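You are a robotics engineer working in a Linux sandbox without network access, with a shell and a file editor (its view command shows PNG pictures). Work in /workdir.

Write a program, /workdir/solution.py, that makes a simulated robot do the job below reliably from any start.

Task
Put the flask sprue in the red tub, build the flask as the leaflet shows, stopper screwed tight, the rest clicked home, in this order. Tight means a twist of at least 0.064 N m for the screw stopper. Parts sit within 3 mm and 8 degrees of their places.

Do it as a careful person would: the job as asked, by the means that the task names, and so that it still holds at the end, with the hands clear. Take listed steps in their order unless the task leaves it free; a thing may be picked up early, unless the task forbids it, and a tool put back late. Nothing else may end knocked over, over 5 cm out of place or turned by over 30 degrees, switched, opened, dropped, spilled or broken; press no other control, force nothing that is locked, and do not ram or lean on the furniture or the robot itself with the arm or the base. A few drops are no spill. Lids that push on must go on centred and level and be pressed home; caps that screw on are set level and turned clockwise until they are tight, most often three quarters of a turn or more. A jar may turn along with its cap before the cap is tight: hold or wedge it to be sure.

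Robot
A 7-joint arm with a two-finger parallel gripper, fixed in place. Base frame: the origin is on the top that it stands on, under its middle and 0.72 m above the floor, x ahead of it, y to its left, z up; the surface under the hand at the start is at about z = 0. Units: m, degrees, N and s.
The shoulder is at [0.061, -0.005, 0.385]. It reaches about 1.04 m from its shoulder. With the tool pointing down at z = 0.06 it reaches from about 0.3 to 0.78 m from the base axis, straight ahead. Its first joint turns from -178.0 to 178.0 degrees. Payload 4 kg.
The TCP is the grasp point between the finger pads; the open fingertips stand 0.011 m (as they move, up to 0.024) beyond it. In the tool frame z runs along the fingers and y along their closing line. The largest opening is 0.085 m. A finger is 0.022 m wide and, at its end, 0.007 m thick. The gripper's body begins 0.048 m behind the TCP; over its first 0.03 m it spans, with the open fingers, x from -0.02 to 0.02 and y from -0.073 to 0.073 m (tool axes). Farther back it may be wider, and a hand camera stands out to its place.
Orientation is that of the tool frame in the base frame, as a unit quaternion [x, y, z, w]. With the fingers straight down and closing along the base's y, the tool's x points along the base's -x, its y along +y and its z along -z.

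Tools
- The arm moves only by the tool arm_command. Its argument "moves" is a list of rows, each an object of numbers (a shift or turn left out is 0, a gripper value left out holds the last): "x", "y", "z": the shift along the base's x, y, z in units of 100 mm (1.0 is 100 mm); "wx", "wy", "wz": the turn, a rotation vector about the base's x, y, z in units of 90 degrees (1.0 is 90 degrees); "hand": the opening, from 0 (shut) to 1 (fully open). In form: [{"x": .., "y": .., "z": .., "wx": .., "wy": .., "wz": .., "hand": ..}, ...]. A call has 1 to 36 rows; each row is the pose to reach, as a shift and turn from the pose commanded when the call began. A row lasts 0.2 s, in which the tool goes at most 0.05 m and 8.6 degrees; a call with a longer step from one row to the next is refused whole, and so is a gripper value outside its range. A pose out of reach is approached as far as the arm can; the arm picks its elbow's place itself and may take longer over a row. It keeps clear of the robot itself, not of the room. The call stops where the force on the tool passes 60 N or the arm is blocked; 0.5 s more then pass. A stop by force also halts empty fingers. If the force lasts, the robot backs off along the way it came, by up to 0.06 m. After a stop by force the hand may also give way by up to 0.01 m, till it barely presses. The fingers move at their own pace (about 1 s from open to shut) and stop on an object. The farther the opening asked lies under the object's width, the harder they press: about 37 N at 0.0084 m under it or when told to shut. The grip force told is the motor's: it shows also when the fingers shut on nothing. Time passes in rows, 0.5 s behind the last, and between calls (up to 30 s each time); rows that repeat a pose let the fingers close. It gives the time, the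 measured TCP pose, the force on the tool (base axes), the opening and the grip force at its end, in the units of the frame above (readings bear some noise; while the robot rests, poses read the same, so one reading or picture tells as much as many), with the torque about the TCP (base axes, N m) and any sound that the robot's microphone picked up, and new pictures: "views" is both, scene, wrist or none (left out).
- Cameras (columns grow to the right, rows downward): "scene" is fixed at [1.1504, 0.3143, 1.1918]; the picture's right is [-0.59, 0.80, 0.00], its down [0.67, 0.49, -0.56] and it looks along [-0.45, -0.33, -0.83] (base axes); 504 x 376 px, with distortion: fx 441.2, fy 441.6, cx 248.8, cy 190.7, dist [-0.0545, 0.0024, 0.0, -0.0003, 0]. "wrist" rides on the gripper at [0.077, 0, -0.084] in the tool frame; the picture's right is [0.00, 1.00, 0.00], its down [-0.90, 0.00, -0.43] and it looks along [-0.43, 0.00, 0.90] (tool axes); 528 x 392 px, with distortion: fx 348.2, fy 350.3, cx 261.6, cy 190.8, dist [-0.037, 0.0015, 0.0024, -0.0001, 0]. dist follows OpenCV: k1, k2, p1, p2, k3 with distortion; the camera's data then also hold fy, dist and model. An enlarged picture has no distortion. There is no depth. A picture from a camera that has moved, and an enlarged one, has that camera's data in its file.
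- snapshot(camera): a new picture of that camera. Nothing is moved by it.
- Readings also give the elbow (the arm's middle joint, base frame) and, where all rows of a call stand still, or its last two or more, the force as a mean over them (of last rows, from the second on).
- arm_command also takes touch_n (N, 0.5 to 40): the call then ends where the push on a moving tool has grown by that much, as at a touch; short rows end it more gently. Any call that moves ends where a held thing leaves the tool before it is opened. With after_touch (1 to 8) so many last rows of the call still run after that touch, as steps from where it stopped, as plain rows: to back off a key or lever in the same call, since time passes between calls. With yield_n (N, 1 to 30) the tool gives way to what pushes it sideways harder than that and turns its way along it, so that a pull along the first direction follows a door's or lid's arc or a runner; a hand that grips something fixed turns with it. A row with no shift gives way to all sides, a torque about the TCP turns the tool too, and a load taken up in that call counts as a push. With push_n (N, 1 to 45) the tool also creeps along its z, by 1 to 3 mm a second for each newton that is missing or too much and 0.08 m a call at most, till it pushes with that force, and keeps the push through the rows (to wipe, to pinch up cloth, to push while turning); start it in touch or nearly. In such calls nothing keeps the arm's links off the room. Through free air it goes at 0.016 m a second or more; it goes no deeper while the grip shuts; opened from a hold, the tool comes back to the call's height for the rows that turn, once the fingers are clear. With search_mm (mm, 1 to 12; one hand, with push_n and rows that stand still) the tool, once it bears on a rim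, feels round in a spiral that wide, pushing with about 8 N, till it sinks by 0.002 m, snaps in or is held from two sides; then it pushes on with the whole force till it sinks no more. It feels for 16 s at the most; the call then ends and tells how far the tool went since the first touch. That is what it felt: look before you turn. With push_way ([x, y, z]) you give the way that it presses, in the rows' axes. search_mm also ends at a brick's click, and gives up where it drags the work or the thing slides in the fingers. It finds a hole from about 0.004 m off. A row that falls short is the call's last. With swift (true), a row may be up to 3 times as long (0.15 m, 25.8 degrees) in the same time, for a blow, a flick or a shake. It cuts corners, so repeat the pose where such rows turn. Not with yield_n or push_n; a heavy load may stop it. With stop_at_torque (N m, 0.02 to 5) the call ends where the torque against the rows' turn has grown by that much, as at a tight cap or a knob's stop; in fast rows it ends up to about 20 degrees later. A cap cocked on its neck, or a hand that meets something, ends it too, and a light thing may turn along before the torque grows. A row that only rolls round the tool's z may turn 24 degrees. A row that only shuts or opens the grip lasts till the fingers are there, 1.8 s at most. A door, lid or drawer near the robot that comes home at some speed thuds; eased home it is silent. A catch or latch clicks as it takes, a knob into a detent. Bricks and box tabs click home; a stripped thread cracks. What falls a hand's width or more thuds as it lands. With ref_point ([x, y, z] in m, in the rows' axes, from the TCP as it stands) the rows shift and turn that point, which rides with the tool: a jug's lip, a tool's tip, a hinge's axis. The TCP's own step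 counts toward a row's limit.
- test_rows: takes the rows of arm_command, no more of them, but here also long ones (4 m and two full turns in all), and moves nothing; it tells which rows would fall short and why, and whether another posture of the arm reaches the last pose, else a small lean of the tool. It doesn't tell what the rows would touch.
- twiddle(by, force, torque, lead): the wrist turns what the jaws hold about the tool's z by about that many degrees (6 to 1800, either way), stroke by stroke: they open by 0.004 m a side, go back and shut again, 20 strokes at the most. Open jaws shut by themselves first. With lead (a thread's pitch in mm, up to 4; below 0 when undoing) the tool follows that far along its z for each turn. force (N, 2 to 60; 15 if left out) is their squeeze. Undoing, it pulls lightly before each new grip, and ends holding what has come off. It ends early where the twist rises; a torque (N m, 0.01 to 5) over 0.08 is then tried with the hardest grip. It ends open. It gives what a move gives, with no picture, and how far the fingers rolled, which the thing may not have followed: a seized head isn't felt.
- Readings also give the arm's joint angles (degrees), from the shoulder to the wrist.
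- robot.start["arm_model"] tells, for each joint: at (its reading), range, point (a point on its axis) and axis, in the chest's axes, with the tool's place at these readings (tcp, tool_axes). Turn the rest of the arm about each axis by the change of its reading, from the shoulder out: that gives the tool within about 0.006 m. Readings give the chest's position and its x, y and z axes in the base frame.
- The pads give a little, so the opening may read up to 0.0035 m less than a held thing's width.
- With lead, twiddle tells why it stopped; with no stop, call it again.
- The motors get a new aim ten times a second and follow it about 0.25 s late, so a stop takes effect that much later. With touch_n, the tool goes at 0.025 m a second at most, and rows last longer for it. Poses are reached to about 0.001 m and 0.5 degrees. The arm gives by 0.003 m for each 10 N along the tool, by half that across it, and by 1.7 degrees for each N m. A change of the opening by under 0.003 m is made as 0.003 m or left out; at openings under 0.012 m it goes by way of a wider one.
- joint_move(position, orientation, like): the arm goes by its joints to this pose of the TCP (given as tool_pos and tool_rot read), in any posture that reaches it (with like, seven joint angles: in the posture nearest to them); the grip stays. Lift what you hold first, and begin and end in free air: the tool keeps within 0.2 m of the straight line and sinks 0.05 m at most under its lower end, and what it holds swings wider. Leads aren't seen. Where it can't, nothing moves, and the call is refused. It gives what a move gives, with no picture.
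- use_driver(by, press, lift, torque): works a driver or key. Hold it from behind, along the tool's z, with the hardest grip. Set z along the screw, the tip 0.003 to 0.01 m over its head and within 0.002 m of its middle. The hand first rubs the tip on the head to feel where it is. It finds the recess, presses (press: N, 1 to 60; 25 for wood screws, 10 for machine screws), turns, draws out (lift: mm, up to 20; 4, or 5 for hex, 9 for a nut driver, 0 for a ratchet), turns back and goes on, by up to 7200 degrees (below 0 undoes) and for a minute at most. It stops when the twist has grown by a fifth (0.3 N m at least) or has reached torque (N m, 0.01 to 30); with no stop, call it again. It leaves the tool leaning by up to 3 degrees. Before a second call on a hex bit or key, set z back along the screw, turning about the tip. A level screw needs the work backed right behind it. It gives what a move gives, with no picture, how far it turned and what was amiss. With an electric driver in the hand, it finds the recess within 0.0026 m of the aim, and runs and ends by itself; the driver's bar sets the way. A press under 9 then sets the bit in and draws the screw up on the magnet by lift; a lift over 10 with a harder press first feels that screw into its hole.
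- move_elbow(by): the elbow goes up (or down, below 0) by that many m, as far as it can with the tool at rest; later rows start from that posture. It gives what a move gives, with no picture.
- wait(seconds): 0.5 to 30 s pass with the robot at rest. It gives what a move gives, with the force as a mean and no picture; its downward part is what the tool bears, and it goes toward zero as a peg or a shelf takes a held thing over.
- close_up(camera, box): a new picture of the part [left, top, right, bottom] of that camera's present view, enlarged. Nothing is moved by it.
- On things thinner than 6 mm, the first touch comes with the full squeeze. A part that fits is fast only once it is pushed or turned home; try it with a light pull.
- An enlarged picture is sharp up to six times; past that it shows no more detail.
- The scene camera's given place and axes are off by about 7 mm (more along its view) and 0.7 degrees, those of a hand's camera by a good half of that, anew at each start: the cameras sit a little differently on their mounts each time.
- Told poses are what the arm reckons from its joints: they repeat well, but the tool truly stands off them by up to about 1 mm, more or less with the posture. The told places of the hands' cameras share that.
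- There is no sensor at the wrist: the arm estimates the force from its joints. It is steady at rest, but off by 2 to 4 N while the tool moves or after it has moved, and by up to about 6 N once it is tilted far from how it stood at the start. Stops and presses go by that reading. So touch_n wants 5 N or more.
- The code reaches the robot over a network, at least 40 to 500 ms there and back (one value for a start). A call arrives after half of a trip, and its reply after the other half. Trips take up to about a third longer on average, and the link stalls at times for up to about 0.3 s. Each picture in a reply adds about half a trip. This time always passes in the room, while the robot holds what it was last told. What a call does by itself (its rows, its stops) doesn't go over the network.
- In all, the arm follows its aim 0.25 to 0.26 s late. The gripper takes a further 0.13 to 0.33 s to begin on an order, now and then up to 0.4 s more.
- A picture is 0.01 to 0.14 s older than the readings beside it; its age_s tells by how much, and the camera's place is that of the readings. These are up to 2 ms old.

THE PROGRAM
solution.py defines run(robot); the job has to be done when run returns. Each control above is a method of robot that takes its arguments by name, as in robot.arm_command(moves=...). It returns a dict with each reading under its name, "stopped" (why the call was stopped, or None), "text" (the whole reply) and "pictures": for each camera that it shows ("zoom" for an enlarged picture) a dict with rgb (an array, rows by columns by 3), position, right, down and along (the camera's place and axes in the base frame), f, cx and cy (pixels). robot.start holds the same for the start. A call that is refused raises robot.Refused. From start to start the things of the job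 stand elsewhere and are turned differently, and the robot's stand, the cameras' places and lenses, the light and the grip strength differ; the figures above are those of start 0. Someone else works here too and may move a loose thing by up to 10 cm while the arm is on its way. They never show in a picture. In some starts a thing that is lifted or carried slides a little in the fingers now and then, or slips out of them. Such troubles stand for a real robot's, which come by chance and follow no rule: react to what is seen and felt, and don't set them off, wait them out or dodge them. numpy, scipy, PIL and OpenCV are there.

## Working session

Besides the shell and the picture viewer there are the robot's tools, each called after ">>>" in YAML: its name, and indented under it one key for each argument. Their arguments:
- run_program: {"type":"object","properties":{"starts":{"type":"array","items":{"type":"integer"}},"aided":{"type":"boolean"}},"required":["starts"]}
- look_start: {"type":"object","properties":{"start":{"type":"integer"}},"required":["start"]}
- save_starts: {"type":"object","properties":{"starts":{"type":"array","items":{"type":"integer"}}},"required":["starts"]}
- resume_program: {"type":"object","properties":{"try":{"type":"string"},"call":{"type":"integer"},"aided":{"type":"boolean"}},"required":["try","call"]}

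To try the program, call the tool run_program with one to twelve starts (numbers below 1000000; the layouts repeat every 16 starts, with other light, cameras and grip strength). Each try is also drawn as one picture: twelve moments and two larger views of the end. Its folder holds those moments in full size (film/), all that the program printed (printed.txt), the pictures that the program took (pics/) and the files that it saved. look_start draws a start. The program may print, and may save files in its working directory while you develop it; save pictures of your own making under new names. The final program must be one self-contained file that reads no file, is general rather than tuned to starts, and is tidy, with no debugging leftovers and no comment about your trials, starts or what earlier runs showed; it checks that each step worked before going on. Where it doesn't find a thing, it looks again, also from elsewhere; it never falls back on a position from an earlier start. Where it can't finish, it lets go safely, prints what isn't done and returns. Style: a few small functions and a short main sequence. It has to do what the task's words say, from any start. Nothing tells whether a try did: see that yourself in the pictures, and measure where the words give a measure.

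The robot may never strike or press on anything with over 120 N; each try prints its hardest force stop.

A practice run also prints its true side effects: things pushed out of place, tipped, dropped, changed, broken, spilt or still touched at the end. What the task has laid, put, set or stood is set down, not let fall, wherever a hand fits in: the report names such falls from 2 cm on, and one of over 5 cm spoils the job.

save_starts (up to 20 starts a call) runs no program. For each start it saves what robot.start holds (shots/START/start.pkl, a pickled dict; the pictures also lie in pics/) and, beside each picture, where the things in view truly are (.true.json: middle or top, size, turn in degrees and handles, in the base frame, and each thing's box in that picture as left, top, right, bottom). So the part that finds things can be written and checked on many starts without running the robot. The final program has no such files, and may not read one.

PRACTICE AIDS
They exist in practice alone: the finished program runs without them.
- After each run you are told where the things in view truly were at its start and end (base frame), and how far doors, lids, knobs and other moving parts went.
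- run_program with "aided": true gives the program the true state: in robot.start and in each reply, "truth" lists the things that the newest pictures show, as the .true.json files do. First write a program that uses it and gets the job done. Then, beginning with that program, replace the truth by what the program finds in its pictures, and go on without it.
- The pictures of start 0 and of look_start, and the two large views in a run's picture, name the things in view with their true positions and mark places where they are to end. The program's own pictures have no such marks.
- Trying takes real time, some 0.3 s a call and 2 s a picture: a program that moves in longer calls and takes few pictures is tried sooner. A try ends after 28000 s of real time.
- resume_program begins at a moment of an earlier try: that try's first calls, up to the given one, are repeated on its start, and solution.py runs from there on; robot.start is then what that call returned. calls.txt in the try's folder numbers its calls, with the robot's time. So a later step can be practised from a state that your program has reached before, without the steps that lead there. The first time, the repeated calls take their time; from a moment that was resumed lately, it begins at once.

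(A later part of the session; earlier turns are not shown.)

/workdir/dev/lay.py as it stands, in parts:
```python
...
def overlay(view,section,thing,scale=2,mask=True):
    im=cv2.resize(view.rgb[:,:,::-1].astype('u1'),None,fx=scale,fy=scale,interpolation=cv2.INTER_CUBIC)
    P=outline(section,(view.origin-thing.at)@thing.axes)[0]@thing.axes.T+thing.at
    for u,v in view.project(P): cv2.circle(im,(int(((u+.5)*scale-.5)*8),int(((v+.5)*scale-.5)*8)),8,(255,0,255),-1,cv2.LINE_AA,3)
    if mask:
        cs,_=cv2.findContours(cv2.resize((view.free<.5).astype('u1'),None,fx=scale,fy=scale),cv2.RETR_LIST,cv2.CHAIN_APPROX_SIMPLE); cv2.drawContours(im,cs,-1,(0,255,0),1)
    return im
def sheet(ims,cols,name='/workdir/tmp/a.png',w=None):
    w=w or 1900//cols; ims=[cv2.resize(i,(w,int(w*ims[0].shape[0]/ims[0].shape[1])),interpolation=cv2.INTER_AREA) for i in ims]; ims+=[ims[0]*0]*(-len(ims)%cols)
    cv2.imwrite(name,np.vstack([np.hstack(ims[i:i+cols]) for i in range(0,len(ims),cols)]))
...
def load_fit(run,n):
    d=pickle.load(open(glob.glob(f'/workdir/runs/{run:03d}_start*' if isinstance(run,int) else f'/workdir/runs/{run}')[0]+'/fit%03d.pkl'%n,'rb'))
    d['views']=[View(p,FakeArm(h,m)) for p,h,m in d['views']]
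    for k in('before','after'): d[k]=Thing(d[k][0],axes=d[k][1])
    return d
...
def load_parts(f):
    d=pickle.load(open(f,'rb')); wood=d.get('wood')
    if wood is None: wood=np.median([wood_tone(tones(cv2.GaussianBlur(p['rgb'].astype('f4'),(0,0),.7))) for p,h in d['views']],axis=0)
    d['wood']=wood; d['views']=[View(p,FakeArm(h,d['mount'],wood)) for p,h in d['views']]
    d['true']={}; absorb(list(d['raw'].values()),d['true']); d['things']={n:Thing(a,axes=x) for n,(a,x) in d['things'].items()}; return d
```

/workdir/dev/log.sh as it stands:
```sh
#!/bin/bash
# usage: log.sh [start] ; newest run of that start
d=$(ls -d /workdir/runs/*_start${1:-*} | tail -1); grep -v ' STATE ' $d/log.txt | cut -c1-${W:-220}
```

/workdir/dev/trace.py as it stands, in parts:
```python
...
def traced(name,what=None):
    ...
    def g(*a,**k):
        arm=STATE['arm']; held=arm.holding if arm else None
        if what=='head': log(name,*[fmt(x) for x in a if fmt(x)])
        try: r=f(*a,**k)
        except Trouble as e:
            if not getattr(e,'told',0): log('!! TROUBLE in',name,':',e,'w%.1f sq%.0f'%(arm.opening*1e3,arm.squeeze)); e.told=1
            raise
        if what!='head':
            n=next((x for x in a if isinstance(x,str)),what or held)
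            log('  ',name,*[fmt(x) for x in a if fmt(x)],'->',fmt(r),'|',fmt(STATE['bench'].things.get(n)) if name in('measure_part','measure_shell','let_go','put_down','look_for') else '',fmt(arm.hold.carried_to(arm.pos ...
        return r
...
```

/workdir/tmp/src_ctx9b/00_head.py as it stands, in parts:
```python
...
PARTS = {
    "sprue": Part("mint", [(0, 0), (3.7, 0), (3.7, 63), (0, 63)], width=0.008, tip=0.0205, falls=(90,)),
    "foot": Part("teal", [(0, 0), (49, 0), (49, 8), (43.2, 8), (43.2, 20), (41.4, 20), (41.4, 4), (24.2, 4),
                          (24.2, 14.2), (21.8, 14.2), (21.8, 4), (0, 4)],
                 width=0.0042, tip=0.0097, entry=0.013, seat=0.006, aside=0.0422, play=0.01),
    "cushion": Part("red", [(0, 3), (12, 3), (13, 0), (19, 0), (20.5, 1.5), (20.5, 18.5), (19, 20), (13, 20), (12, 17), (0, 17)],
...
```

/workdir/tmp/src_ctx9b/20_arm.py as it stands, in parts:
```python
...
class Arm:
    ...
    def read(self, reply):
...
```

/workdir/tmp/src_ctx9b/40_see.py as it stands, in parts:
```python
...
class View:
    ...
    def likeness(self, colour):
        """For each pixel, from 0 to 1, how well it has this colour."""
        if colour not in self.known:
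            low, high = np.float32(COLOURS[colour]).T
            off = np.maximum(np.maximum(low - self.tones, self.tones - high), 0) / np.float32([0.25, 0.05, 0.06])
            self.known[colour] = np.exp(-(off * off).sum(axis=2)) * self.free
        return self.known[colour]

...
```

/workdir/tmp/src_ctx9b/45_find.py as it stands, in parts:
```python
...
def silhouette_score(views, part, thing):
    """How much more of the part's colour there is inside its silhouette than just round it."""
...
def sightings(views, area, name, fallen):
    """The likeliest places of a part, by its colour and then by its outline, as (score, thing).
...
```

>>> run_program:
  starts: [68,69,70,71,72,73,74,75,76,77,78,79]
  aided: true

```text
start 68: the program ran to its end; ended at 1829 s after 917 calls; force stops 0; side effects: none; picture: runs/062_start68/film.png
truly, at the start (base frame, m): flask sprue middle [0.587, -0.184, 0.048], turned 83.0 degrees; flask foot middle [0.733, 0.021, 0.01], turned -83.0 degrees; liner cushion middle [0.574, 0.036, 0.01], turned 175.0 degrees; steel liner middle [0.834, -0.166, 0.085], turned -107.0 degrees; rubber collar middle [0.938, 0.003, 0.005], turned -118.0 degrees; tea strainer middle [0.721, -0.154, 0.019], turned -46.0 degrees; inner cup middle [0.337, -0.089, 0.015], turned 167.0 degrees; small flask shell middle [0.472, -0.154, 0.04], turned 83.0 degrees; neck gasket middle [0.351, -0.002, 0.004], turned 174.0 degrees; screw stopper middle [0.449, -0.005, 0.013], turned 155.0 degrees; pouring button middle [0.267, -0.127, 0.008], turned 62.0 degrees; flask cup middle [0.162, -0.096, 0.026], turned -33.0 degrees
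truly, at the end (base frame, m): flask sprue middle [0.211, -0.25, 0.036], turned -74.0 degrees; red tub top [0.212, -0.25, 0.004], turned 163.0 degrees; flask foot middle [0.601, -0.14, 0.016], turned -97.0 degrees; small flask shell middle [0.583, -0.14, 0.112], turned -180.0 degrees; flask cup middle [0.601, -0.14, 0.219], turned -79.0 degrees; leaflet middle [0.533, -0.407, 0.133], turned -180.0 degrees

start 69: the program ran to its end; ended at 1410 s after 797 calls; force stops 0; side effects: none; picture: runs/062_start69/film.png
truly, at the start (base frame, m): flask sprue middle [0.438, -0.198, 0.048], turned -20.0 degrees; red tub top [0.717, -0.096, 0.004], turned -178.0 degrees; flask foot middle [0.196, -0.291, 0.01], turned 131.0 degrees; liner cushion middle [0.086, -0.156, 0.01], turned -134.0 degrees; steel liner middle [0.202, -0.044, 0.085], turned -32.0 degrees; rubber collar middle [0.014, -0.242, 0.005], turned -103.0 degrees; tea strainer middle [0.055, -0.327, 0.019], turned -20.0 degrees; stopper spring middle [0.379, -0.321, 0.01], turned 143.0 degrees; inner cup middle [0.534, -0.252, 0.015], turned -26.0 degrees; small flask shell middle [0.494, -0.093, 0.04], turned -20.0 degrees; neck gasket middle [0.312, -0.291, 0.004], turned 29.0 degrees; screw stopper middle [0.745, -0.271, 0.013], turned 119.0 degrees; pouring button middle [0.592, -0.053, 0.008], turned 19.0 degrees; flask cup middle [0.629, -0.298, 0.026], turned 113.0 degrees; red tub middle [0.717, -0.096, 0.023], turned -178.0 degrees; leaflet middle [0.389, 0.15, 0.133], turned 3.0 degrees
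truly, at the end (base frame, m): flask sprue middle [0.715, -0.095, 0.036], turned -123.0 degrees; red tub top [0.718, -0.096, 0.004], turned -178.0 degrees; flask foot middle [0.351, -0.11, 0.016], turned -180.0 degrees; small flask shell middle [0.368, -0.109, 0.112], turned 2.0 degrees; flask cup middle [0.351, -0.11, 0.22], turned 128.0 degrees; leaflet middle [0.389, 0.15, 0.133], turned 3.0 degrees

start 70: the program ran to its end; ended at 1698 s after 974 calls; force stops 0; side effects: none; picture: runs/062_start70/film.png
truly, at the start (base frame, m): flask sprue middle [0.415, -0.195, 0.216], turned 153.0 degrees; red tub top [0.221, -0.203, 0.004], turned -159.0 degrees; flask foot middle [0.795, 0.014, 0.01], turned -160.0 degrees; liner cushion middle [0.743, -0.242, 0.01], turned -44.0 degrees; steel liner middle [0.753, -0.136, 0.085], turned 143.0 degrees; rubber collar middle [0.982, -0.031, 0.005], turned -163.0 degrees; tea strainer middle [0.998, -0.171, 0.019], turned -11.0 degrees; stopper spring middle [0.555, -0.231, 0.01], turned -26.0 degrees; inner cup middle [0.44, 0.005, 0.015], turned 80.0 degrees; small flask shell middle [0.4, -0.187, 0.098], turned 153.0 degrees; neck gasket middle [0.556, 0.017, 0.004], turned -48.0 degrees; screw stopper middle [0.304, -0.042, 0.013], turned 43.0 degrees; pouring button middle [0.496, -0.056, 0.008], turned 176.0 degrees; flask cup middle [0.207, -0.056, 0.026], turned -8.0 degrees; leaflet middle [0.65, -0.406, 0.133], turned -175.0 degrees
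truly, at the end (base frame, m): flask sprue middle [0.219, -0.203, 0.036], turned 121.0 degrees; red tub top [0.221, -0.203, 0.004], turned -159.0 degrees; flask foot middle [0.601, -0.14, 0.016], turned -71.0 degrees; small flask shell middle [0.583, -0.139, 0.112], turned 179.0 degrees; flask cup middle [0.601, -0.14, 0.219], turned -72.0 degrees; leaflet middle [0.65, -0.406, 0.133], turned -175.0 degrees

start 71: the program ran to its end; ended at 1531 s after 789 calls; force stops 0; side effects: none; picture: runs/062_start71/film.png
truly, at the start (base frame, m): flask sprue middle [0.364, -0.095, 0.048], turned -152.0 degrees; red tub top [0.211, -0.209, 0.004], turned -175.0 degrees; flask foot middle [0.777, 0.014, 0.01], turned -40.0 degrees; liner cushion middle [0.566, 0.047, 0.01], turned 14.0 degrees; steel liner middle [0.82, -0.117, 0.085], turned -8.0 degrees; rubber collar middle [0.988, -0.089, 0.005], turned -29.0 degrees; tea strainer middle [0.895, 0.029, 0.019], turned -36.0 degrees; stopper spring middle [0.572, -0.01, 0.01], turned 64.0 degrees; inner cup middle [0.464, 0.074, 0.015], turned 106.0 degrees; small flask shell middle [0.406, -0.207, 0.04], turned -152.0 degrees; neck gasket middle [0.719, -0.221, 0.004], turned 163.0 degrees; screw stopper middle [0.492, -0.031, 0.013], turned 161.0 degrees; pouring button middle [0.426, -0.015, 0.008], turned 140.0 degrees; flask cup middle [0.237, -0.039, 0.026], turned -95.0 degrees; leaflet middle [0.636, -0.403, 0.133], turned -179.0 degrees; red tub middle [0.211, -0.209, 0.023], turned -175.0 degrees
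truly, at the end (base frame, m): flask foot middle [0.6, -0.14, 0.016], turned 35.0 degrees; steel liner middle [0.6, -0.14, 0.107], turned -11.0 degrees; rubber collar middle [0.599, -0.14, 0.183], turned -89.0 degrees; tea strainer middle [0.696, -0.093, 0.017], turned -24.0 degrees; stopper spring middle [0.572, -0.01, 0.01], turned 64.0 degrees; inner cup middle [0.464, 0.074, 0.015], turned 106.0 degrees; small flask shell middle [0.397, -0.182, 0.098], turned -77.0 degrees; neck gasket middle [0.719, -0.221, 0.004], turned 163.0 degrees; screw stopper middle [0.492, -0.031, 0.013], turned 161.0 degrees; pouring button middle [0.426, -0.015, 0.008], turned 140.0 degrees; flask cup middle [0.237, -0.039, 0.026], turned -95.0 degrees; leaflet middle [0.636, -0.403, 0.133], turned -179.0 degrees
Not finished: the hand cannot get at the strainer. Not built in: strainer, shell, gasket, stopper, spring, button, inner cup, cup.

start 72: the program ran to its end; ended at 1518 s after 890 calls; force stops 0; side effects: none; picture: runs/062_start72/film.png
truly, at the start (base frame, m): flask sprue middle [0.372, -0.015, 0.048], turned 173.0 degrees; red tub top [0.21, -0.207, 0.004], turned 170.0 degrees; flask foot middle [0.675, 0.005, 0.01], turned -110.0 degrees; liner cushion middle [0.919, 0.033, 0.01], turned 76.0 degrees; steel liner middle [0.824, -0.239, 0.085], turned 97.0 degrees; rubber collar middle [0.716, -0.149, 0.005], turned 172.0 degrees; tea strainer middle [0.871, -0.069, 0.019], turned -48.0 degrees; stopper spring middle [0.524, -0.245, 0.01], turned 150.0 degrees; inner cup middle [0.465, 0.045, 0.015], turned -166.0 degrees; small flask shell middle [0.342, -0.131, 0.04], turned 173.0 degrees; neck gasket middle [0.325, 0.021,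 0.004], turned 134.0 degrees; screw stopper middle [0.492, -0.143, 0.013], turned 103.0 degrees; pouring button middle [0.576, 0.012, 0.008], turned -115.0 degrees; flask cup middle [0.213, 0.018, 0.026], turned -19.0 degrees; leaflet middle [0.469, -0.402, 0.133], turned 175.0 degrees; red tub middle [0.21, -0.207, 0.023], turned 170.0 degrees
truly, at the end (base frame, m): flask sprue middle [0.21, -0.207, 0.036], turned -30.0 degrees; red tub top [0.21, -0.207, 0.004], turned 170.0 degrees; flask foot middle [0.6, -0.139, 0.016], turned -124.0 degrees; steel liner middle [0.6, -0.139, 0.107], turned 96.0 degrees; rubber collar middle [0.6, -0.139, 0.183], turned 157.0 degrees; tea strainer middle [0.704, -0.045, 0.019], turned -122.0 degrees; stopper spring middle [0.524, -0.245, 0.01], turned 150.0 degrees; inner cup middle [0.465, 0.045, 0.015], turned -166.0 degrees; small flask shell middle [0.385, -0.138, 0.098], turned -76.0 degrees; neck gasket middle [0.325, 0.021, 0.004], turned 134.0 degrees; screw stopper middle [0.492, -0.143, 0.013], turned 103.0 degrees; pouring button middle [0.576, 0.012, 0.008], turned -115.0 degrees; flask cup middle [0.213, 0.018, 0.026], turned -19.0 degrees; leaflet middle [0.469, -0.402, 0.133], turned 175.0 degrees
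Not finished: the strainer is not where it was. Not built in: strainer, shell, gasket, stopper, spring, button, inner cup, cup.

start 73: the program ran to its end; ended at 2034 s after 945 calls; force stops 0; side effects: none; picture: runs/062_start73/film.png
truly, at the start (base frame, m): flask sprue middle [0.267, -0.417, 0.048], turned 77.0 degrees; red tub top [0.014, -0.283, 0.004], turned -149.0 degrees; flask foot middle [0.559, -0.534, 0.01], turned 159.0 degrees; liner cushion middle [0.631, -0.686, 0.01], turned -135.0 degrees; steel liner middle [0.371, -0.676, 0.085], turned -137.0 degrees; rubber collar middle [0.454, -0.738, 0.005], turned -61.0 degrees; tea strainer middle [0.411, -0.439, 0.019], turned 94.0 degrees; stopper spring middle [0.353, -0.401, 0.01], turned 93.0 degrees; inner cup middle [0.418, -0.576, 0.015], turned 86.0 degrees; small flask shell middle [0.155, -0.374, 0.04], turned 77.0 degrees; neck gasket middle [0.263, -0.396, 0.004], turned -37.0 degrees; screw stopper middle [0.242, -0.613, 0.013], turned 10.0 degrees; pouring button middle [0.349, -0.271, 0.008], turned 108.0 degrees; flask cup middle [0.236, -0.232, 0.026], turned -67.0 degrees
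truly, at the end (base frame, m): flask sprue middle [0.014, -0.283, 0.036], turned 74.0 degrees; red tub top [0.014, -0.283, 0.004], turned -149.0 degrees; flask foot middle [0.326, -0.524, 0.016], turned 142.0 degrees; small flask shell middle [0.314, -0.511, 0.112], turned 135.0 degrees; flask cup middle [0.326, -0.524, 0.22], turned -81.0 degrees; leaflet middle [0.109, -0.694, 0.133], turned 136.0 degrees

start 74: the program ran to its end; ended at 1691 s after 854 calls; force stops 0; side effects: none; picture: runs/062_start74/film.png
truly, at the start (base frame, m): red tub top [0.193, -0.206, 0.004], turned 178.0 degrees; flask foot middle [0.727, -0.02, 0.01], turned -180.0 degrees; liner cushion middle [0.915, 0.039, 0.01], turned 62.0 degrees; steel liner middle [0.88, -0.06, 0.085], turned 129.0 degrees; rubber collar middle [0.858, -0.185, 0.005], turned -46.0 degrees; tea strainer middle [0.739, -0.234, 0.019], turned 109.0 degrees; stopper spring middle [0.551, 0.065, 0.01], turned 125.0 degrees; inner cup middle [0.35, -0.026, 0.015], turned -180.0 degrees; small flask shell middle [0.414, -0.183, 0.04], turned 4.0 degrees; neck gasket middle [0.51, -0.224, 0.004], turned 7.0 degrees; screw stopper middle [0.538, -0.02, 0.013], turned 114.0 degrees; pouring button middle [0.32, 0.063, 0.008], turned 114.0 degrees; flask cup middle [0.227, -0.024, 0.026], turned -44.0 degrees
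truly, at the end (base frame, m): flask sprue middle [0.192, -0.206, 0.036], turned -61.0 degrees; red tub top [0.193, -0.206, 0.004], turned 178.0 degrees; flask foot middle [0.6, -0.141, 0.016], turned -179.0 degrees; small flask shell middle [0.583, -0.141, 0.112], turned 179.0 degrees; flask cup middle [0.6, -0.141, 0.219], turned -29.0 degrees; leaflet middle [0.673, -0.38, 0.133], turned 179.0 degrees

start 75: the program ran to its end; ended at 1436 s after 789 calls; force stops 0; side effects: none; picture: runs/062_start75/film.png
truly, at the start (base frame, m): flask sprue middle [0.159, -0.425, 0.216], turned 114.0 degrees; red tub top [0.054, -0.229, 0.004], turned 149.0 degrees; flask foot middle [0.546, -0.505, 0.01], turned -62.0 degrees; liner cushion middle [0.277, -0.454, 0.01], turned -21.0 degrees; steel liner middle [0.679, -0.594, 0.085], turned -150.0 degrees; rubber collar middle [0.446, -0.637, 0.005], turned -5.0 degrees; tea strainer middle [0.553, -0.703, 0.019], turned -128.0 degrees; stopper spring middle [0.412, -0.398, 0.01], turned -150.0 degrees; inner cup middle [0.414, -0.482, 0.015], turned -59.0 degrees; small flask shell middle [0.151, -0.409, 0.098], turned 114.0 degrees; neck gasket middle [0.347, -0.375, 0.004], turned 51.0 degrees; screw stopper middle [0.234, -0.596, 0.013], turned -97.0 degrees; pouring button middle [0.37, -0.316, 0.008], turned -95.0 degrees; flask cup middle [0.274, -0.259, 0.026], turned -85.0 degrees; leaflet middle [0.056, -0.629, 0.133], turned 137.0 degrees; red tub middle [0.054, -0.229, 0.023], turned 149.0 degrees
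truly, at the end (base frame, m): flask sprue middle [0.054, -0.227, 0.036], turned 84.0 degrees; red tub top [0.054, -0.229, 0.004], turned 149.0 degrees; flask foot middle [0.326, -0.524, 0.016], turned -75.0 degrees; small flask shell middle [0.314, -0.511, 0.112], turned 135.0 degrees; flask cup middle [0.326, -0.523, 0.22], turned -102.0 degrees; leaflet middle [0.056, -0.629, 0.133], turned 137.0 degrees

start 76: the program ran to its end; ended at 1553 s after 828 calls; force stops 0; side effects: none; picture: runs/062_start76/film.png
truly, at the start (base frame, m): flask sprue middle [0.322, 0.45, 0.048], turned 151.0 degrees; red tub top [0.126, 0.234, 0.004], turned 139.0 degrees; flask foot middle [0.281, 0.606, 0.01], turned -128.0 degrees; liner cushion middle [0.494, 0.514, 0.01], turned -51.0 degrees; steel liner middle [0.455, 0.632, 0.085], turned 34.0 degrees; rubber collar middle [0.495, 0.77, 0.005], turned -33.0 degrees; tea strainer middle [0.538, 0.565, 0.019], turned -99.0 degrees; stopper spring middle [0.315, 0.522, 0.01], turned -107.0 degrees; inner cup middle [0.176, 0.437, 0.015], turned -130.0 degrees; small flask shell middle [0.251, 0.354, 0.04], turned 151.0 degrees; neck gasket middle [0.407, 0.364, 0.004], turned -76.0 degrees; screw stopper middle [0.241, 0.491, 0.013], turned -64.0 degrees; pouring button middle [0.1, 0.476, 0.008], turned 39.0 degrees; flask cup middle [0.037, 0.343, 0.026], turned -155.0 degrees; red tub middle [0.126, 0.234, 0.023], turned 139.0 degrees
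truly, at the end (base frame, m): flask sprue middle [0.139, 0.25, 0.036], turned 72.0 degrees; red tub top [0.126, 0.234, 0.004], turned 139.0 degrees; flask foot middle [0.382, 0.468, 0.016], turned -145.0 degrees; small flask shell middle [0.369, 0.455, 0.112], turned -136.0 degrees; flask cup middle [0.382, 0.468, 0.219], turned 174.0 degrees; leaflet middle [0.582, 0.311, 0.133], turned -130.0 degrees

start 77: the program ran to its end; ended at 1475 s after 773 calls; force stops 0; side effects: none; picture: runs/062_start77/film.png
truly, at the start (base frame, m): flask sprue middle [0.402, -0.177, 0.216], turned 165.0 degrees; red tub top [0.231, -0.195, 0.004], turned 180.0 degrees; flask foot middle [0.594, 0.056, 0.01], turned 74.0 degrees; liner cushion middle [0.466, -0.024, 0.01], turned 95.0 degrees; steel liner middle [0.905, -0.34, 0.085], turned 174.0 degrees; rubber collar middle [0.771, -0.139, 0.005], turned -66.0 degrees; tea strainer middle [0.943, -0.014, 0.019], turned 125.0 degrees; stopper spring middle [0.172, -0.03, 0.01], turned 23.0 degrees; inner cup middle [0.303, 0.047, 0.015], turned -159.0 degrees; small flask shell middle [0.385, -0.173, 0.098], turned 165.0 degrees; neck gasket middle [0.524, -0.219, 0.004], turned 52.0 degrees; screw stopper middle [0.691, -0.058, 0.013], turned -33.0 degrees; pouring button middle [0.545, -0.057, 0.008], turned -121.0 degrees; flask cup middle [0.362, -0.041, 0.026], turned -175.0 degrees
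truly, at the end (base frame, m): flask sprue middle [0.23, -0.195, 0.036], turned 135.0 degrees; red tub top [0.231, -0.195, 0.004], turned 180.0 degrees; flask foot middle [0.6, -0.141, 0.016], turned 59.0 degrees; steel liner middle [0.6, -0.141, 0.107], turned 174.0 degrees; rubber collar middle [0.6, -0.141, 0.183], turned -51.0 degrees; tea strainer middle [0.623, -0.064, 0.017], turned 78.0 degrees; stopper spring middle [0.172, -0.03, 0.01], turned 23.0 degrees; inner cup middle [0.303, 0.047, 0.015], turned -159.0 degrees; small flask shell middle [0.385, -0.173, 0.098], turned 165.0 degrees; neck gasket middle [0.524, -0.219, 0.004], turned 52.0 degrees; screw stopper middle [0.691, -0.059, 0.013], turned -32.0 degrees; pouring button middle [0.545, -0.057, 0.008], turned -121.0 degrees; flask cup middle [0.362, -0.041, 0.026], turned -175.0 degrees; leaflet middle [0.588, -0.375, 0.133], turned -178.0 degrees
Not finished: the hand cannot get at the strainer. Not built in: strainer, shell, gasket, stopper, spring, button, inner cup, cup.

start 78: the program ran to its end; ended at 764 s after 435 calls; force stops 0; side effects: none; picture: runs/062_start78/film.png
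truly, at the start (base frame, m): flask sprue middle [0.391, 0.331, 0.048], turned -175.0 degrees; red tub top [0.225, 0.253, 0.004], turned 176.0 degrees; flask foot middle [0.735, 0.391, 0.01], turned -123.0 degrees; liner cushion middle [0.557, 0.354, 0.01], turned 143.0 degrees; steel liner middle [0.892, 0.376, 0.085], turned 126.0 degrees; rubber collar middle [0.683, 0.159, 0.005], turned 163.0 degrees; tea strainer middle [0.704, 0.269, 0.019], turned -112.0 degrees; stopper spring middle [0.711, 0.485, 0.01], turned -89.0 degrees; inner cup middle [0.321, 0.394, 0.015], turned -62.0 degrees; small flask shell middle [0.386, 0.211, 0.04], turned -175.0 degrees; neck gasket middle [0.422, 0.37, 0.004], turned 159.0 degrees; screw stopper middle [0.608, 0.447, 0.013], turned 52.0 degrees; pouring button middle [0.368, 0.458, 0.008], turned 91.0 degrees; flask cup middle [0.193, 0.423, 0.026], turned 81.0 degrees; red tub middle [0.225, 0.253, 0.023], turned 176.0 degrees
truly, at the end (base frame, m): flask sprue middle [0.224, 0.251, 0.036], turned 56.0 degrees; red tub top [0.225, 0.253, 0.004], turned 176.0 degrees; flask foot middle [0.6, 0.259, 0.016], turned -65.0 degrees; liner cushion middle [0.6, 0.259, 0.02], turned 87.0 degrees; steel liner middle [0.892, 0.376, 0.085], turned 126.0 degrees; rubber collar middle [0.683, 0.159, 0.005], turned 163.0 degrees; tea strainer middle [0.704, 0.269, 0.019], turned -112.0 degrees; stopper spring middle [0.711, 0.485, 0.01], turned -89.0 degrees; inner cup middle [0.321, 0.394, 0.015], turned -62.0 degrees; small flask shell middle [0.427, 0.22, 0.098], turned -4.0 degrees; neck gasket middle [0.422, 0.37, 0.004], turned 159.0 degrees; screw stopper middle [0.608, 0.447, 0.013], turned 52.0 degrees; pouring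 button middle [0.368, 0.458, 0.008], turned 91.0 degrees; flask cup middle [0.193, 0.423, 0.026], turned 81.0 degrees; red tub middle [0.225, 0.253, 0.023], turned 176.0 degrees
Not finished: the hand cannot get at the cushion. Not built in: cushion, liner, collar, strainer, shell, gasket, stopper, spring, button, inner cup, cup.

start 79: the program ran to its end; ended at 617 s after 364 calls; force stops 0; side effects: none; picture: runs/062_start79/film.png
truly, at the start (base frame, m): flask foot middle [0.769, -0.037, 0.01], turned -8.0 degrees; liner cushion middle [0.455, -0.011, 0.01], turned 106.0 degrees; steel liner middle [0.739, -0.179, 0.085], turned -113.0 degrees; rubber collar middle [0.896, -0.012, 0.005], turned 172.0 degrees; tea strainer middle [0.894, 0.06, 0.019], turned 157.0 degrees; stopper spring middle [0.611, 0.052, 0.01], turned -97.0 degrees; inner cup middle [0.438, 0.072, 0.015], turned 29.0 degrees; small flask shell middle [0.404, -0.185, 0.04], turned -119.0 degrees; neck gasket middle [0.575, -0.25, 0.004], turned -72.0 degrees; screw stopper middle [0.609, -0.013, 0.013], turned -62.0 degrees; pouring button middle [0.348, 0.019, 0.008], turned -138.0 degrees; flask cup middle [0.233, -0.037, 0.026], turned 177.0 degrees
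truly, at the end (base frame, m): flask sprue middle [0.197, 0.037, 0.047], turned 41.0 degrees; red tub top [0.206, -0.231, 0.004], turned -176.0 degrees; flask foot middle [0.769, -0.037, 0.01], turned -8.0 degrees; liner cushion middle [0.455, -0.011, 0.01], turned 106.0 degrees; steel liner middle [0.739, -0.179, 0.085], turned -113.0 degrees; rubber collar middle [0.896, -0.012, 0.005], turned 172.0 degrees; tea strainer middle [0.894, 0.06, 0.019], turned 157.0 degrees; stopper spring middle [0.611, 0.052, 0.01], turned -97.0 degrees; inner cup middle [0.438, 0.072, 0.015], turned 29.0 degrees; small flask shell middle [0.274, -0.053, 0.065], turned 41.0 degrees; neck gasket middle [0.575, -0.25, 0.004], turned -72.0 degrees; screw stopper middle [0.609, -0.013, 0.013], turned -62.0 degrees; pouring button middle [0.336, 0.01, 0.008], turned -143.0 degrees; flask cup middle [0.184, -0.069, 0.026], turned 169.0 degrees; red tub middle [0.206, -0.231, 0.023], turned -176.0 degrees
Not finished: the hand cannot get at the shell. Not built in: foot, cushion, liner, collar, strainer, shell, gasket, stopper, spring, button, inner cup, cup.
```

```bash
cd /workdir; for d in runs/062_*; do echo "== $(basename $d) $(grep CHAOS $d/log.txt | sed 's/ \+/ /g' | tr '\n' ';')"; grep -E 'TROUBLE|Traceback' $d/log.txt | sed 's/!! TROUBLE in //; s/ \+/ /g' | cut -c1-110 | awk '{k=$3 $6 $7 $8; if (c[k]++<1) print}'; done
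```

```text
== 062_start68  1 2 CHAOS ['cushion'];173 326 CHAOS drop cushion (601.6 -139.5 79.1);
173 326 set_on : the arm was stopped on its way: chaos w35.9 sq0
372 719 locate : the collar is not where it was w19.9 sq0
== 062_start69  1 2 CHAOS ['cushion'];186 312 CHAOS drop cushion (259.3 -239.6 165.8);
186 312 put_down : the arm was stopped on its way: chaos w35.9 sq0
== 062_start70  1 1 CHAOS ['cushion'];165 279 CHAOS drop cushion (717.6 -160.2 225.5);
165 279 put_down : the arm was stopped on its way: chaos w36.0 sq0
356 582 locate : the collar is not where it was w20.7 sq0
359 586 pick_up : the collar is not held w5.4 sq0
== 062_start71  1 1 CHAOS ['cushion'];244 469 CHAOS drop cushion (601.4 -140.4 78.8);
244 469 set_on : the arm was stopped on its way: chaos w35.9 sq0
510 996 pick_up : the strainer is not held w34.8 sq33
576 1124 stage : the hand cannot get at the strainer w85.1 sq1
== 062_start72  1 1 CHAOS ['cushion'];177 304 CHAOS drop cushion (806.7 -0.1 67.7);
177 304 put_down : the arm was stopped on its way: chaos w36.9 sq0
466 781 locate : the strainer is not where it was w52.4 sq0
659 1112 pick_up : the strainer is not held w33.3 sq0
728 1234 put_down : the strainer is not held w33.6 sq2
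== 062_start73  1 2 CHAOS ['cushion'];283 574 CHAOS drop cushion (549.6 -589.1 67.0);
283 574 put_down : the arm was stopped on its way: chaos w35.5 sq0
361 731 locate : the cushion is not where it was w55.3 sq0
== 062_start74  1 2 CHAOS ['cushion'];203 382 CHAOS drop cushion (837.4 8.6 225.8);
203 382 put_down : the arm was stopped on its way: chaos w36.3 sq0
== 062_start75  1 1 CHAOS ['cushion'];159 267 CHAOS drop cushion (327.7 -523.7 78.4);
159 267 set_on : the arm was stopped on its way: chaos w36.0 sq0
== 062_start76  1 2 CHAOS ['cushion'];181 310 CHAOS drop cushion (381.8 468.1 119.0);
181 310 set_on : the arm was stopped on its way: chaos w35.7 sq0
== 062_start77  1 1 CHAOS ['cushion'];159 284 CHAOS drop cushion (600.5 -142.0 79.0);
159 284 set_on : the arm was stopped on its way: chaos w36.0 sq0
402 760 pick_up : the strainer is not held w34.4 sq3
768 1468 stage : the hand cannot get at the strainer w85.1 sq0
== 062_start78  1 2 CHAOS ['cushion'];197 337 CHAOS drop cushion (599.0 260.7 79.0);
197 337 set_on : the arm was stopped on its way: chaos w36.4 sq0
251 428 look_for : the cushion is not where it was w85.3 sq0
251 428 stage : the hand cannot get at the cushion w85.3 sq0
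== 062_start79  1 2 CHAOS ['cushion'];
118 216 stage : the hand cannot get at the shell w85.1 sq0
```

```bash
cd /workdir && f(){ W=175 dev/log.sh $1 | awk -v a=$2 -v b=$3 '$1>=a && $1<=b' | grep -v -E 'fit#|let_go| touch$'; echo; }; f 71 470 512; f 77 372 404; f 72 440 470; f 79 70 120;  f 78 198 252
```

```text
471  918    measure_part collar -> -0.0009583 | (599.7 -139.7 177.0)y-15  TRUE(599.0 -140.0 178.0) y-89.0 t0
471  918 add_part strainer
471  918 stage strainer
471  918 pick_up strainer 300 30
475  927    locate strainer (895.4 29.8 0.0)y61 -> (895.8 28.6 0.0)y61 |   TRUE(895.0 29.0 0.5) y-36.0 t0
479  932    locate strainer (895.8 28.6 0.0)y61 -> (895.7 28.7 0.0)y61 |   TRUE(895.0 29.0 0.5) y-36.0 t0
498  974    found#15 1 views; strainer(704.8 -40.5 0.0)y61s1.05
499  974    found#16 1 views; strainer(714.7 -26.9 14.2)y-105t81.0s0.60
499  974    look_for strainer -> None | (714.7 -26.9 14.2)y-105t81.0  TRUE(704.0 -40.0 0.5) y-53.0 t0
499  974    put_down (705.0 -40.0 0.0)y45 -> None | (714.7 -26.9 14.2)y-105t81.0  TRUE(704.0 -40.0 0.5) y-53.0 t0
499  974 stage strainer
499  974 pick_up strainer 119 -90
503  985    locate strainer (714.7 -26.9 14.2)y-105t81.0 -> (705.8 -24.1 14.2)y-98t81.0 |   TRUE(704.0 -40.0 0.5) y-53.0 t0
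507  990    locate strainer (705.8 -24.1 14.2)y-98t81.0 -> (710.1 -25.2 14.2)y-108t81.0 |   TRUE(704.0 -40.0 0.5) y-53.0 t0
510  996 !! TROUBLE in pick_up : the strainer is not held w34.8 sq33
510  996 recover
512  998 survey

375  712    locate strainer (942.6 -15.1 0.0)y61 -> (942.6 -15.0 0.0)y61 |   TRUE(943.0 -14.0 0.5) y125.0 t0
390  739    found#17 1 views; strainer(705.5 18.8 0.0)y61s0.96
391  739    found#18 1 views; strainer(711.3 33.7 14.2)y-104t81.0s0.64
391  739    look_for strainer -> None | (711.3 33.7 14.2)y-104t81.0  TRUE(705.0 20.0 0.5) y125.0 t0
391  739    put_down (705.0 20.0 0.0)y60 -> None | (711.3 33.7 14.2)y-104t81.0  TRUE(705.0 20.0 0.5) y125.0 t0
391  739 stage strainer
391  739 pick_up strainer 119 -90
395  750    locate strainer (711.3 33.7 14.2)y-104t81.0 -> (707.3 35.4 14.2)y-100t81.0 |   TRUE(705.0 20.0 0.5) y125.0 t0
399  755    locate strainer (707.3 35.4 14.2)y-100t81.0 -> (710.9 33.1 14.2)y-111t81.0 |   TRUE(705.0 20.0 0.5) y125.0 t0
402  760 !! TROUBLE in pick_up : the strainer is not held w34.4 sq3
402  760 recover
404  763 survey

440  725    found#16 1 views; strainer(714.9 -29.4 14.2)y-104t81.0s0.60
440  725    look_for strainer -> None | (714.9 -29.4 14.2)y-104t81.0  TRUE(704.0 -44.0 0.5) y-16.0 t0
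440  725    put_down (705.0 -58.5 19.1)y90t90.0 -> None | (714.9 -29.4 14.2)y-104t81.0  TRUE(704.0 -44.0 0.5) y-16.0 t0
440  725 stage strainer
440  725 pick_up strainer 119 -90
444  734    locate strainer (714.9 -29.4 14.2)y-104t81.0 -> (703.1 -26.9 14.2)y-95t81.0 |   TRUE(704.0 -44.0 0.5) y-16.0 t0
448  739    locate strainer (703.1 -26.9 14.2)y-95t81.0 -> (708.4 -27.3 14.2)y-106t81.0 |   TRUE(704.0 -44.0 0.5) y-16.0 t0
456  758    ~SLIDE strainer arm_command by(tool) (3.7 1.6 0.9) by(base) (-1.6 -3.7 -0.8) tilt 0 0 z19 w52.1 sq0
461  768    found#17 1 views; strainer(705.1 -42.7 0.0)y61s1.03
462  768    found#18 1 views; strainer(702.5 -47.4 37.0)y119t180.0s0.56
462  768    look_for strainer -> None | (702.5 -47.4 37.0)y119t180.0  TRUE(704.0 -44.0 0.5) y-179.0 t0
462  768    put_down (705.0 -58.5 19.1)y90t90.0 -> None | (702.5 -47.4 37.0)y119t180.0  TRUE(704.0 -44.0 0.5) y-179.0 t0
462  768 stage strainer
462  768 pick_up strainer 270 45
466  781 !! TROUBLE in locate : the strainer is not where it was w52.4 sq0
466  781 recover
468  783 survey

 83  146    found#2 14 views; collar(893.8 -14.4 0.0)y0s1.21 strainer(892.0 58.8 0.0)y0s0.75 shell(494.8 -218.4 48.0)y151t90.0s1.17 spring(607.3 51.9 0.0)y0s1.23 button(346.8 
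 87  172    found#3 1 views; strainer(892.4 58.9 0.0)y0s1.25
 88  172    found#4 1 views; strainer(893.0 58.9 0.0)y0s1.58
 88  172    look_for strainer -> None | (893.0 58.9 0.0)y0  TRUE(894.0 60.0 0.5) y157.0 t0
 93  180    found#5 1 views; button(346.5 18.6 0.0)y0s1.14
 94  180    found#6 1 views; button(346.5 18.0 0.0)y0s1.64
 94  180    look_for button -> None | (346.5 18.0 0.0)y0  TRUE(348.0 19.0 0.0) y-138.0 t0
 94  180 remove_sprue
 94  180 stage shell
 94  180 pick_up shell 119 -90
 98  186    locate shell (494.8 -218.4 48.0)y151t90.0 -> (494.7 -218.9 48.0)y151t90.0 |   TRUE(404.0 -185.0 40.0) y-119.0 t90
102  191    locate shell (494.7 -218.9 48.0)y151t90.0 -> (489.7 -220.9 48.0)y149t90.0 |   TRUE(404.0 -185.0 40.0) y-119.0 t90
106  198    ~SLIDE shell arm_command by(tool) (-3.9 -1.4 15.0) by(base) (-2.7 3.3 -14.9) tilt 81 71 z186 w50.8 sq35
111  207    ~SLIDE shell arm_command by(tool) (5.9 1.2 53.0) by(base) (37.4 37.6 -5.8) tilt 71 12 z103 w65.5 sq0
112  209       arm  (398.8 -165.0 258.4) F [4.6, 4.7, -0.3] w65.5 heard: thud
117  216    found#7 1 views; shell(286.8 -70.7 0.0)y61s0.61
118  216    found#8 1 views; shell(309.8 -103.6 48.0)y130t90.0s0.94
118  216    look_for shell -> None | (309.8 -103.6 48.0)y130t90.0  TRUE(274.0 -53.0 65.0) y41.0 t90
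118  216    put_down (405.0 -160.0 0.0)y105 -> None | (309.8 -103.6 48.0)y130t90.0  TRUE(274.0 -53.0 65.0) y41.0 t90
118  216 stage shell
118  216 !! TROUBLE in stage : the hand cannot get at the shell w85.1 sq0
118  216 recover
120  221 survey

199  339 survey
246  398    found#6 10 views; cushion(265.2 287.2 0.0)y61s0.43 shell(409.2 221.6 0.0)y61s0.94
246  398    find_handle [, , , ] (409.2 221.6 0.0)y61 -> [-3.892, 1.245] |   TRUE(409.5 221.2 0.5) y-4.0 t0
251  428    found#7 1 views; cushion MISSING
251  428 !! TROUBLE in look_for : the cushion is not where it was w85.3 sq0
251  428 add_part cushion
251  428 stage cushion
251  428 !! TROUBLE in stage : the hand cannot get at the cushion w85.3 sq0
251  428 recover
```

```bash
cd /workdir && W=175 dev/log.sh 79 | awk '$1>=94 && $1<=112' | grep -E 'fit#|arm '; python - <<'E'
exec(open('/workdir/dev/lay.py').read())
ims=[]
for r,n in (('062_start71',15),('062_start71',16),('062_start77',18)):
    d=load_parts(f'/workdir/runs/{r}/parts{n}.pkl'); v=d['views'][0]; c='strainer'
    S=sorted(sightings([v],d['table'],c,True),key=lambda p:-p[0]); print(n,c,[('%.2f'%s,round(t.axes[2,2]),(t.at*1e3).round().tolist()) for s,t in S if t.upright], silhouette_score([v],PARTS[c],d['true'][c]))
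    ims.append(overlay(v,PARTS[c].section,d['true'][c]))
    if n==16: ims.append(cv2.resize(cv2.cvtColor(np.uint8(v.likeness('yellow')*255),8),None,fx=2,fy=2))
for k in (1,2):
    d=load_fit('062_start79',k); ims.append(overlay(d['views'][0],PARTS[d['name']].section,d['after']))
sheet(ims,3)
E
```

```text
 98  186       fit#1 shell moved (-0.1 -0.5 0.0) sharp 0.34
102  191       fit#2 shell moved (-4.9 -2.0 0.0) sharp 0.29
110  206       arm  (398.6 -165.0 208.5) F [5.1, 4.7, 1.3] w50.8 touch
112  209       arm  (398.8 -165.0 258.4) F [4.6, 4.7, -0.3] w65.5 heard: thud
15 strainer [('1.05', 1, [705.0, -41.0, 0.0]), ('1.04', 1, [705.0, -41.0, 0.0]), ('0.38', 1, [708.0, -41.0, 0.0])] 0.4606762845521718
16 strainer [('0.31', 1, [710.0, -45.0, 0.0]), ('0.31', 1, [710.0, -45.0, 0.0])] 0.2090515532303131
18 strainer [('0.46', 1, [707.0, 18.0, 0.0]), ('0.32', 1, [711.0, 15.0, 0.0])] 0.026464443720698005
```

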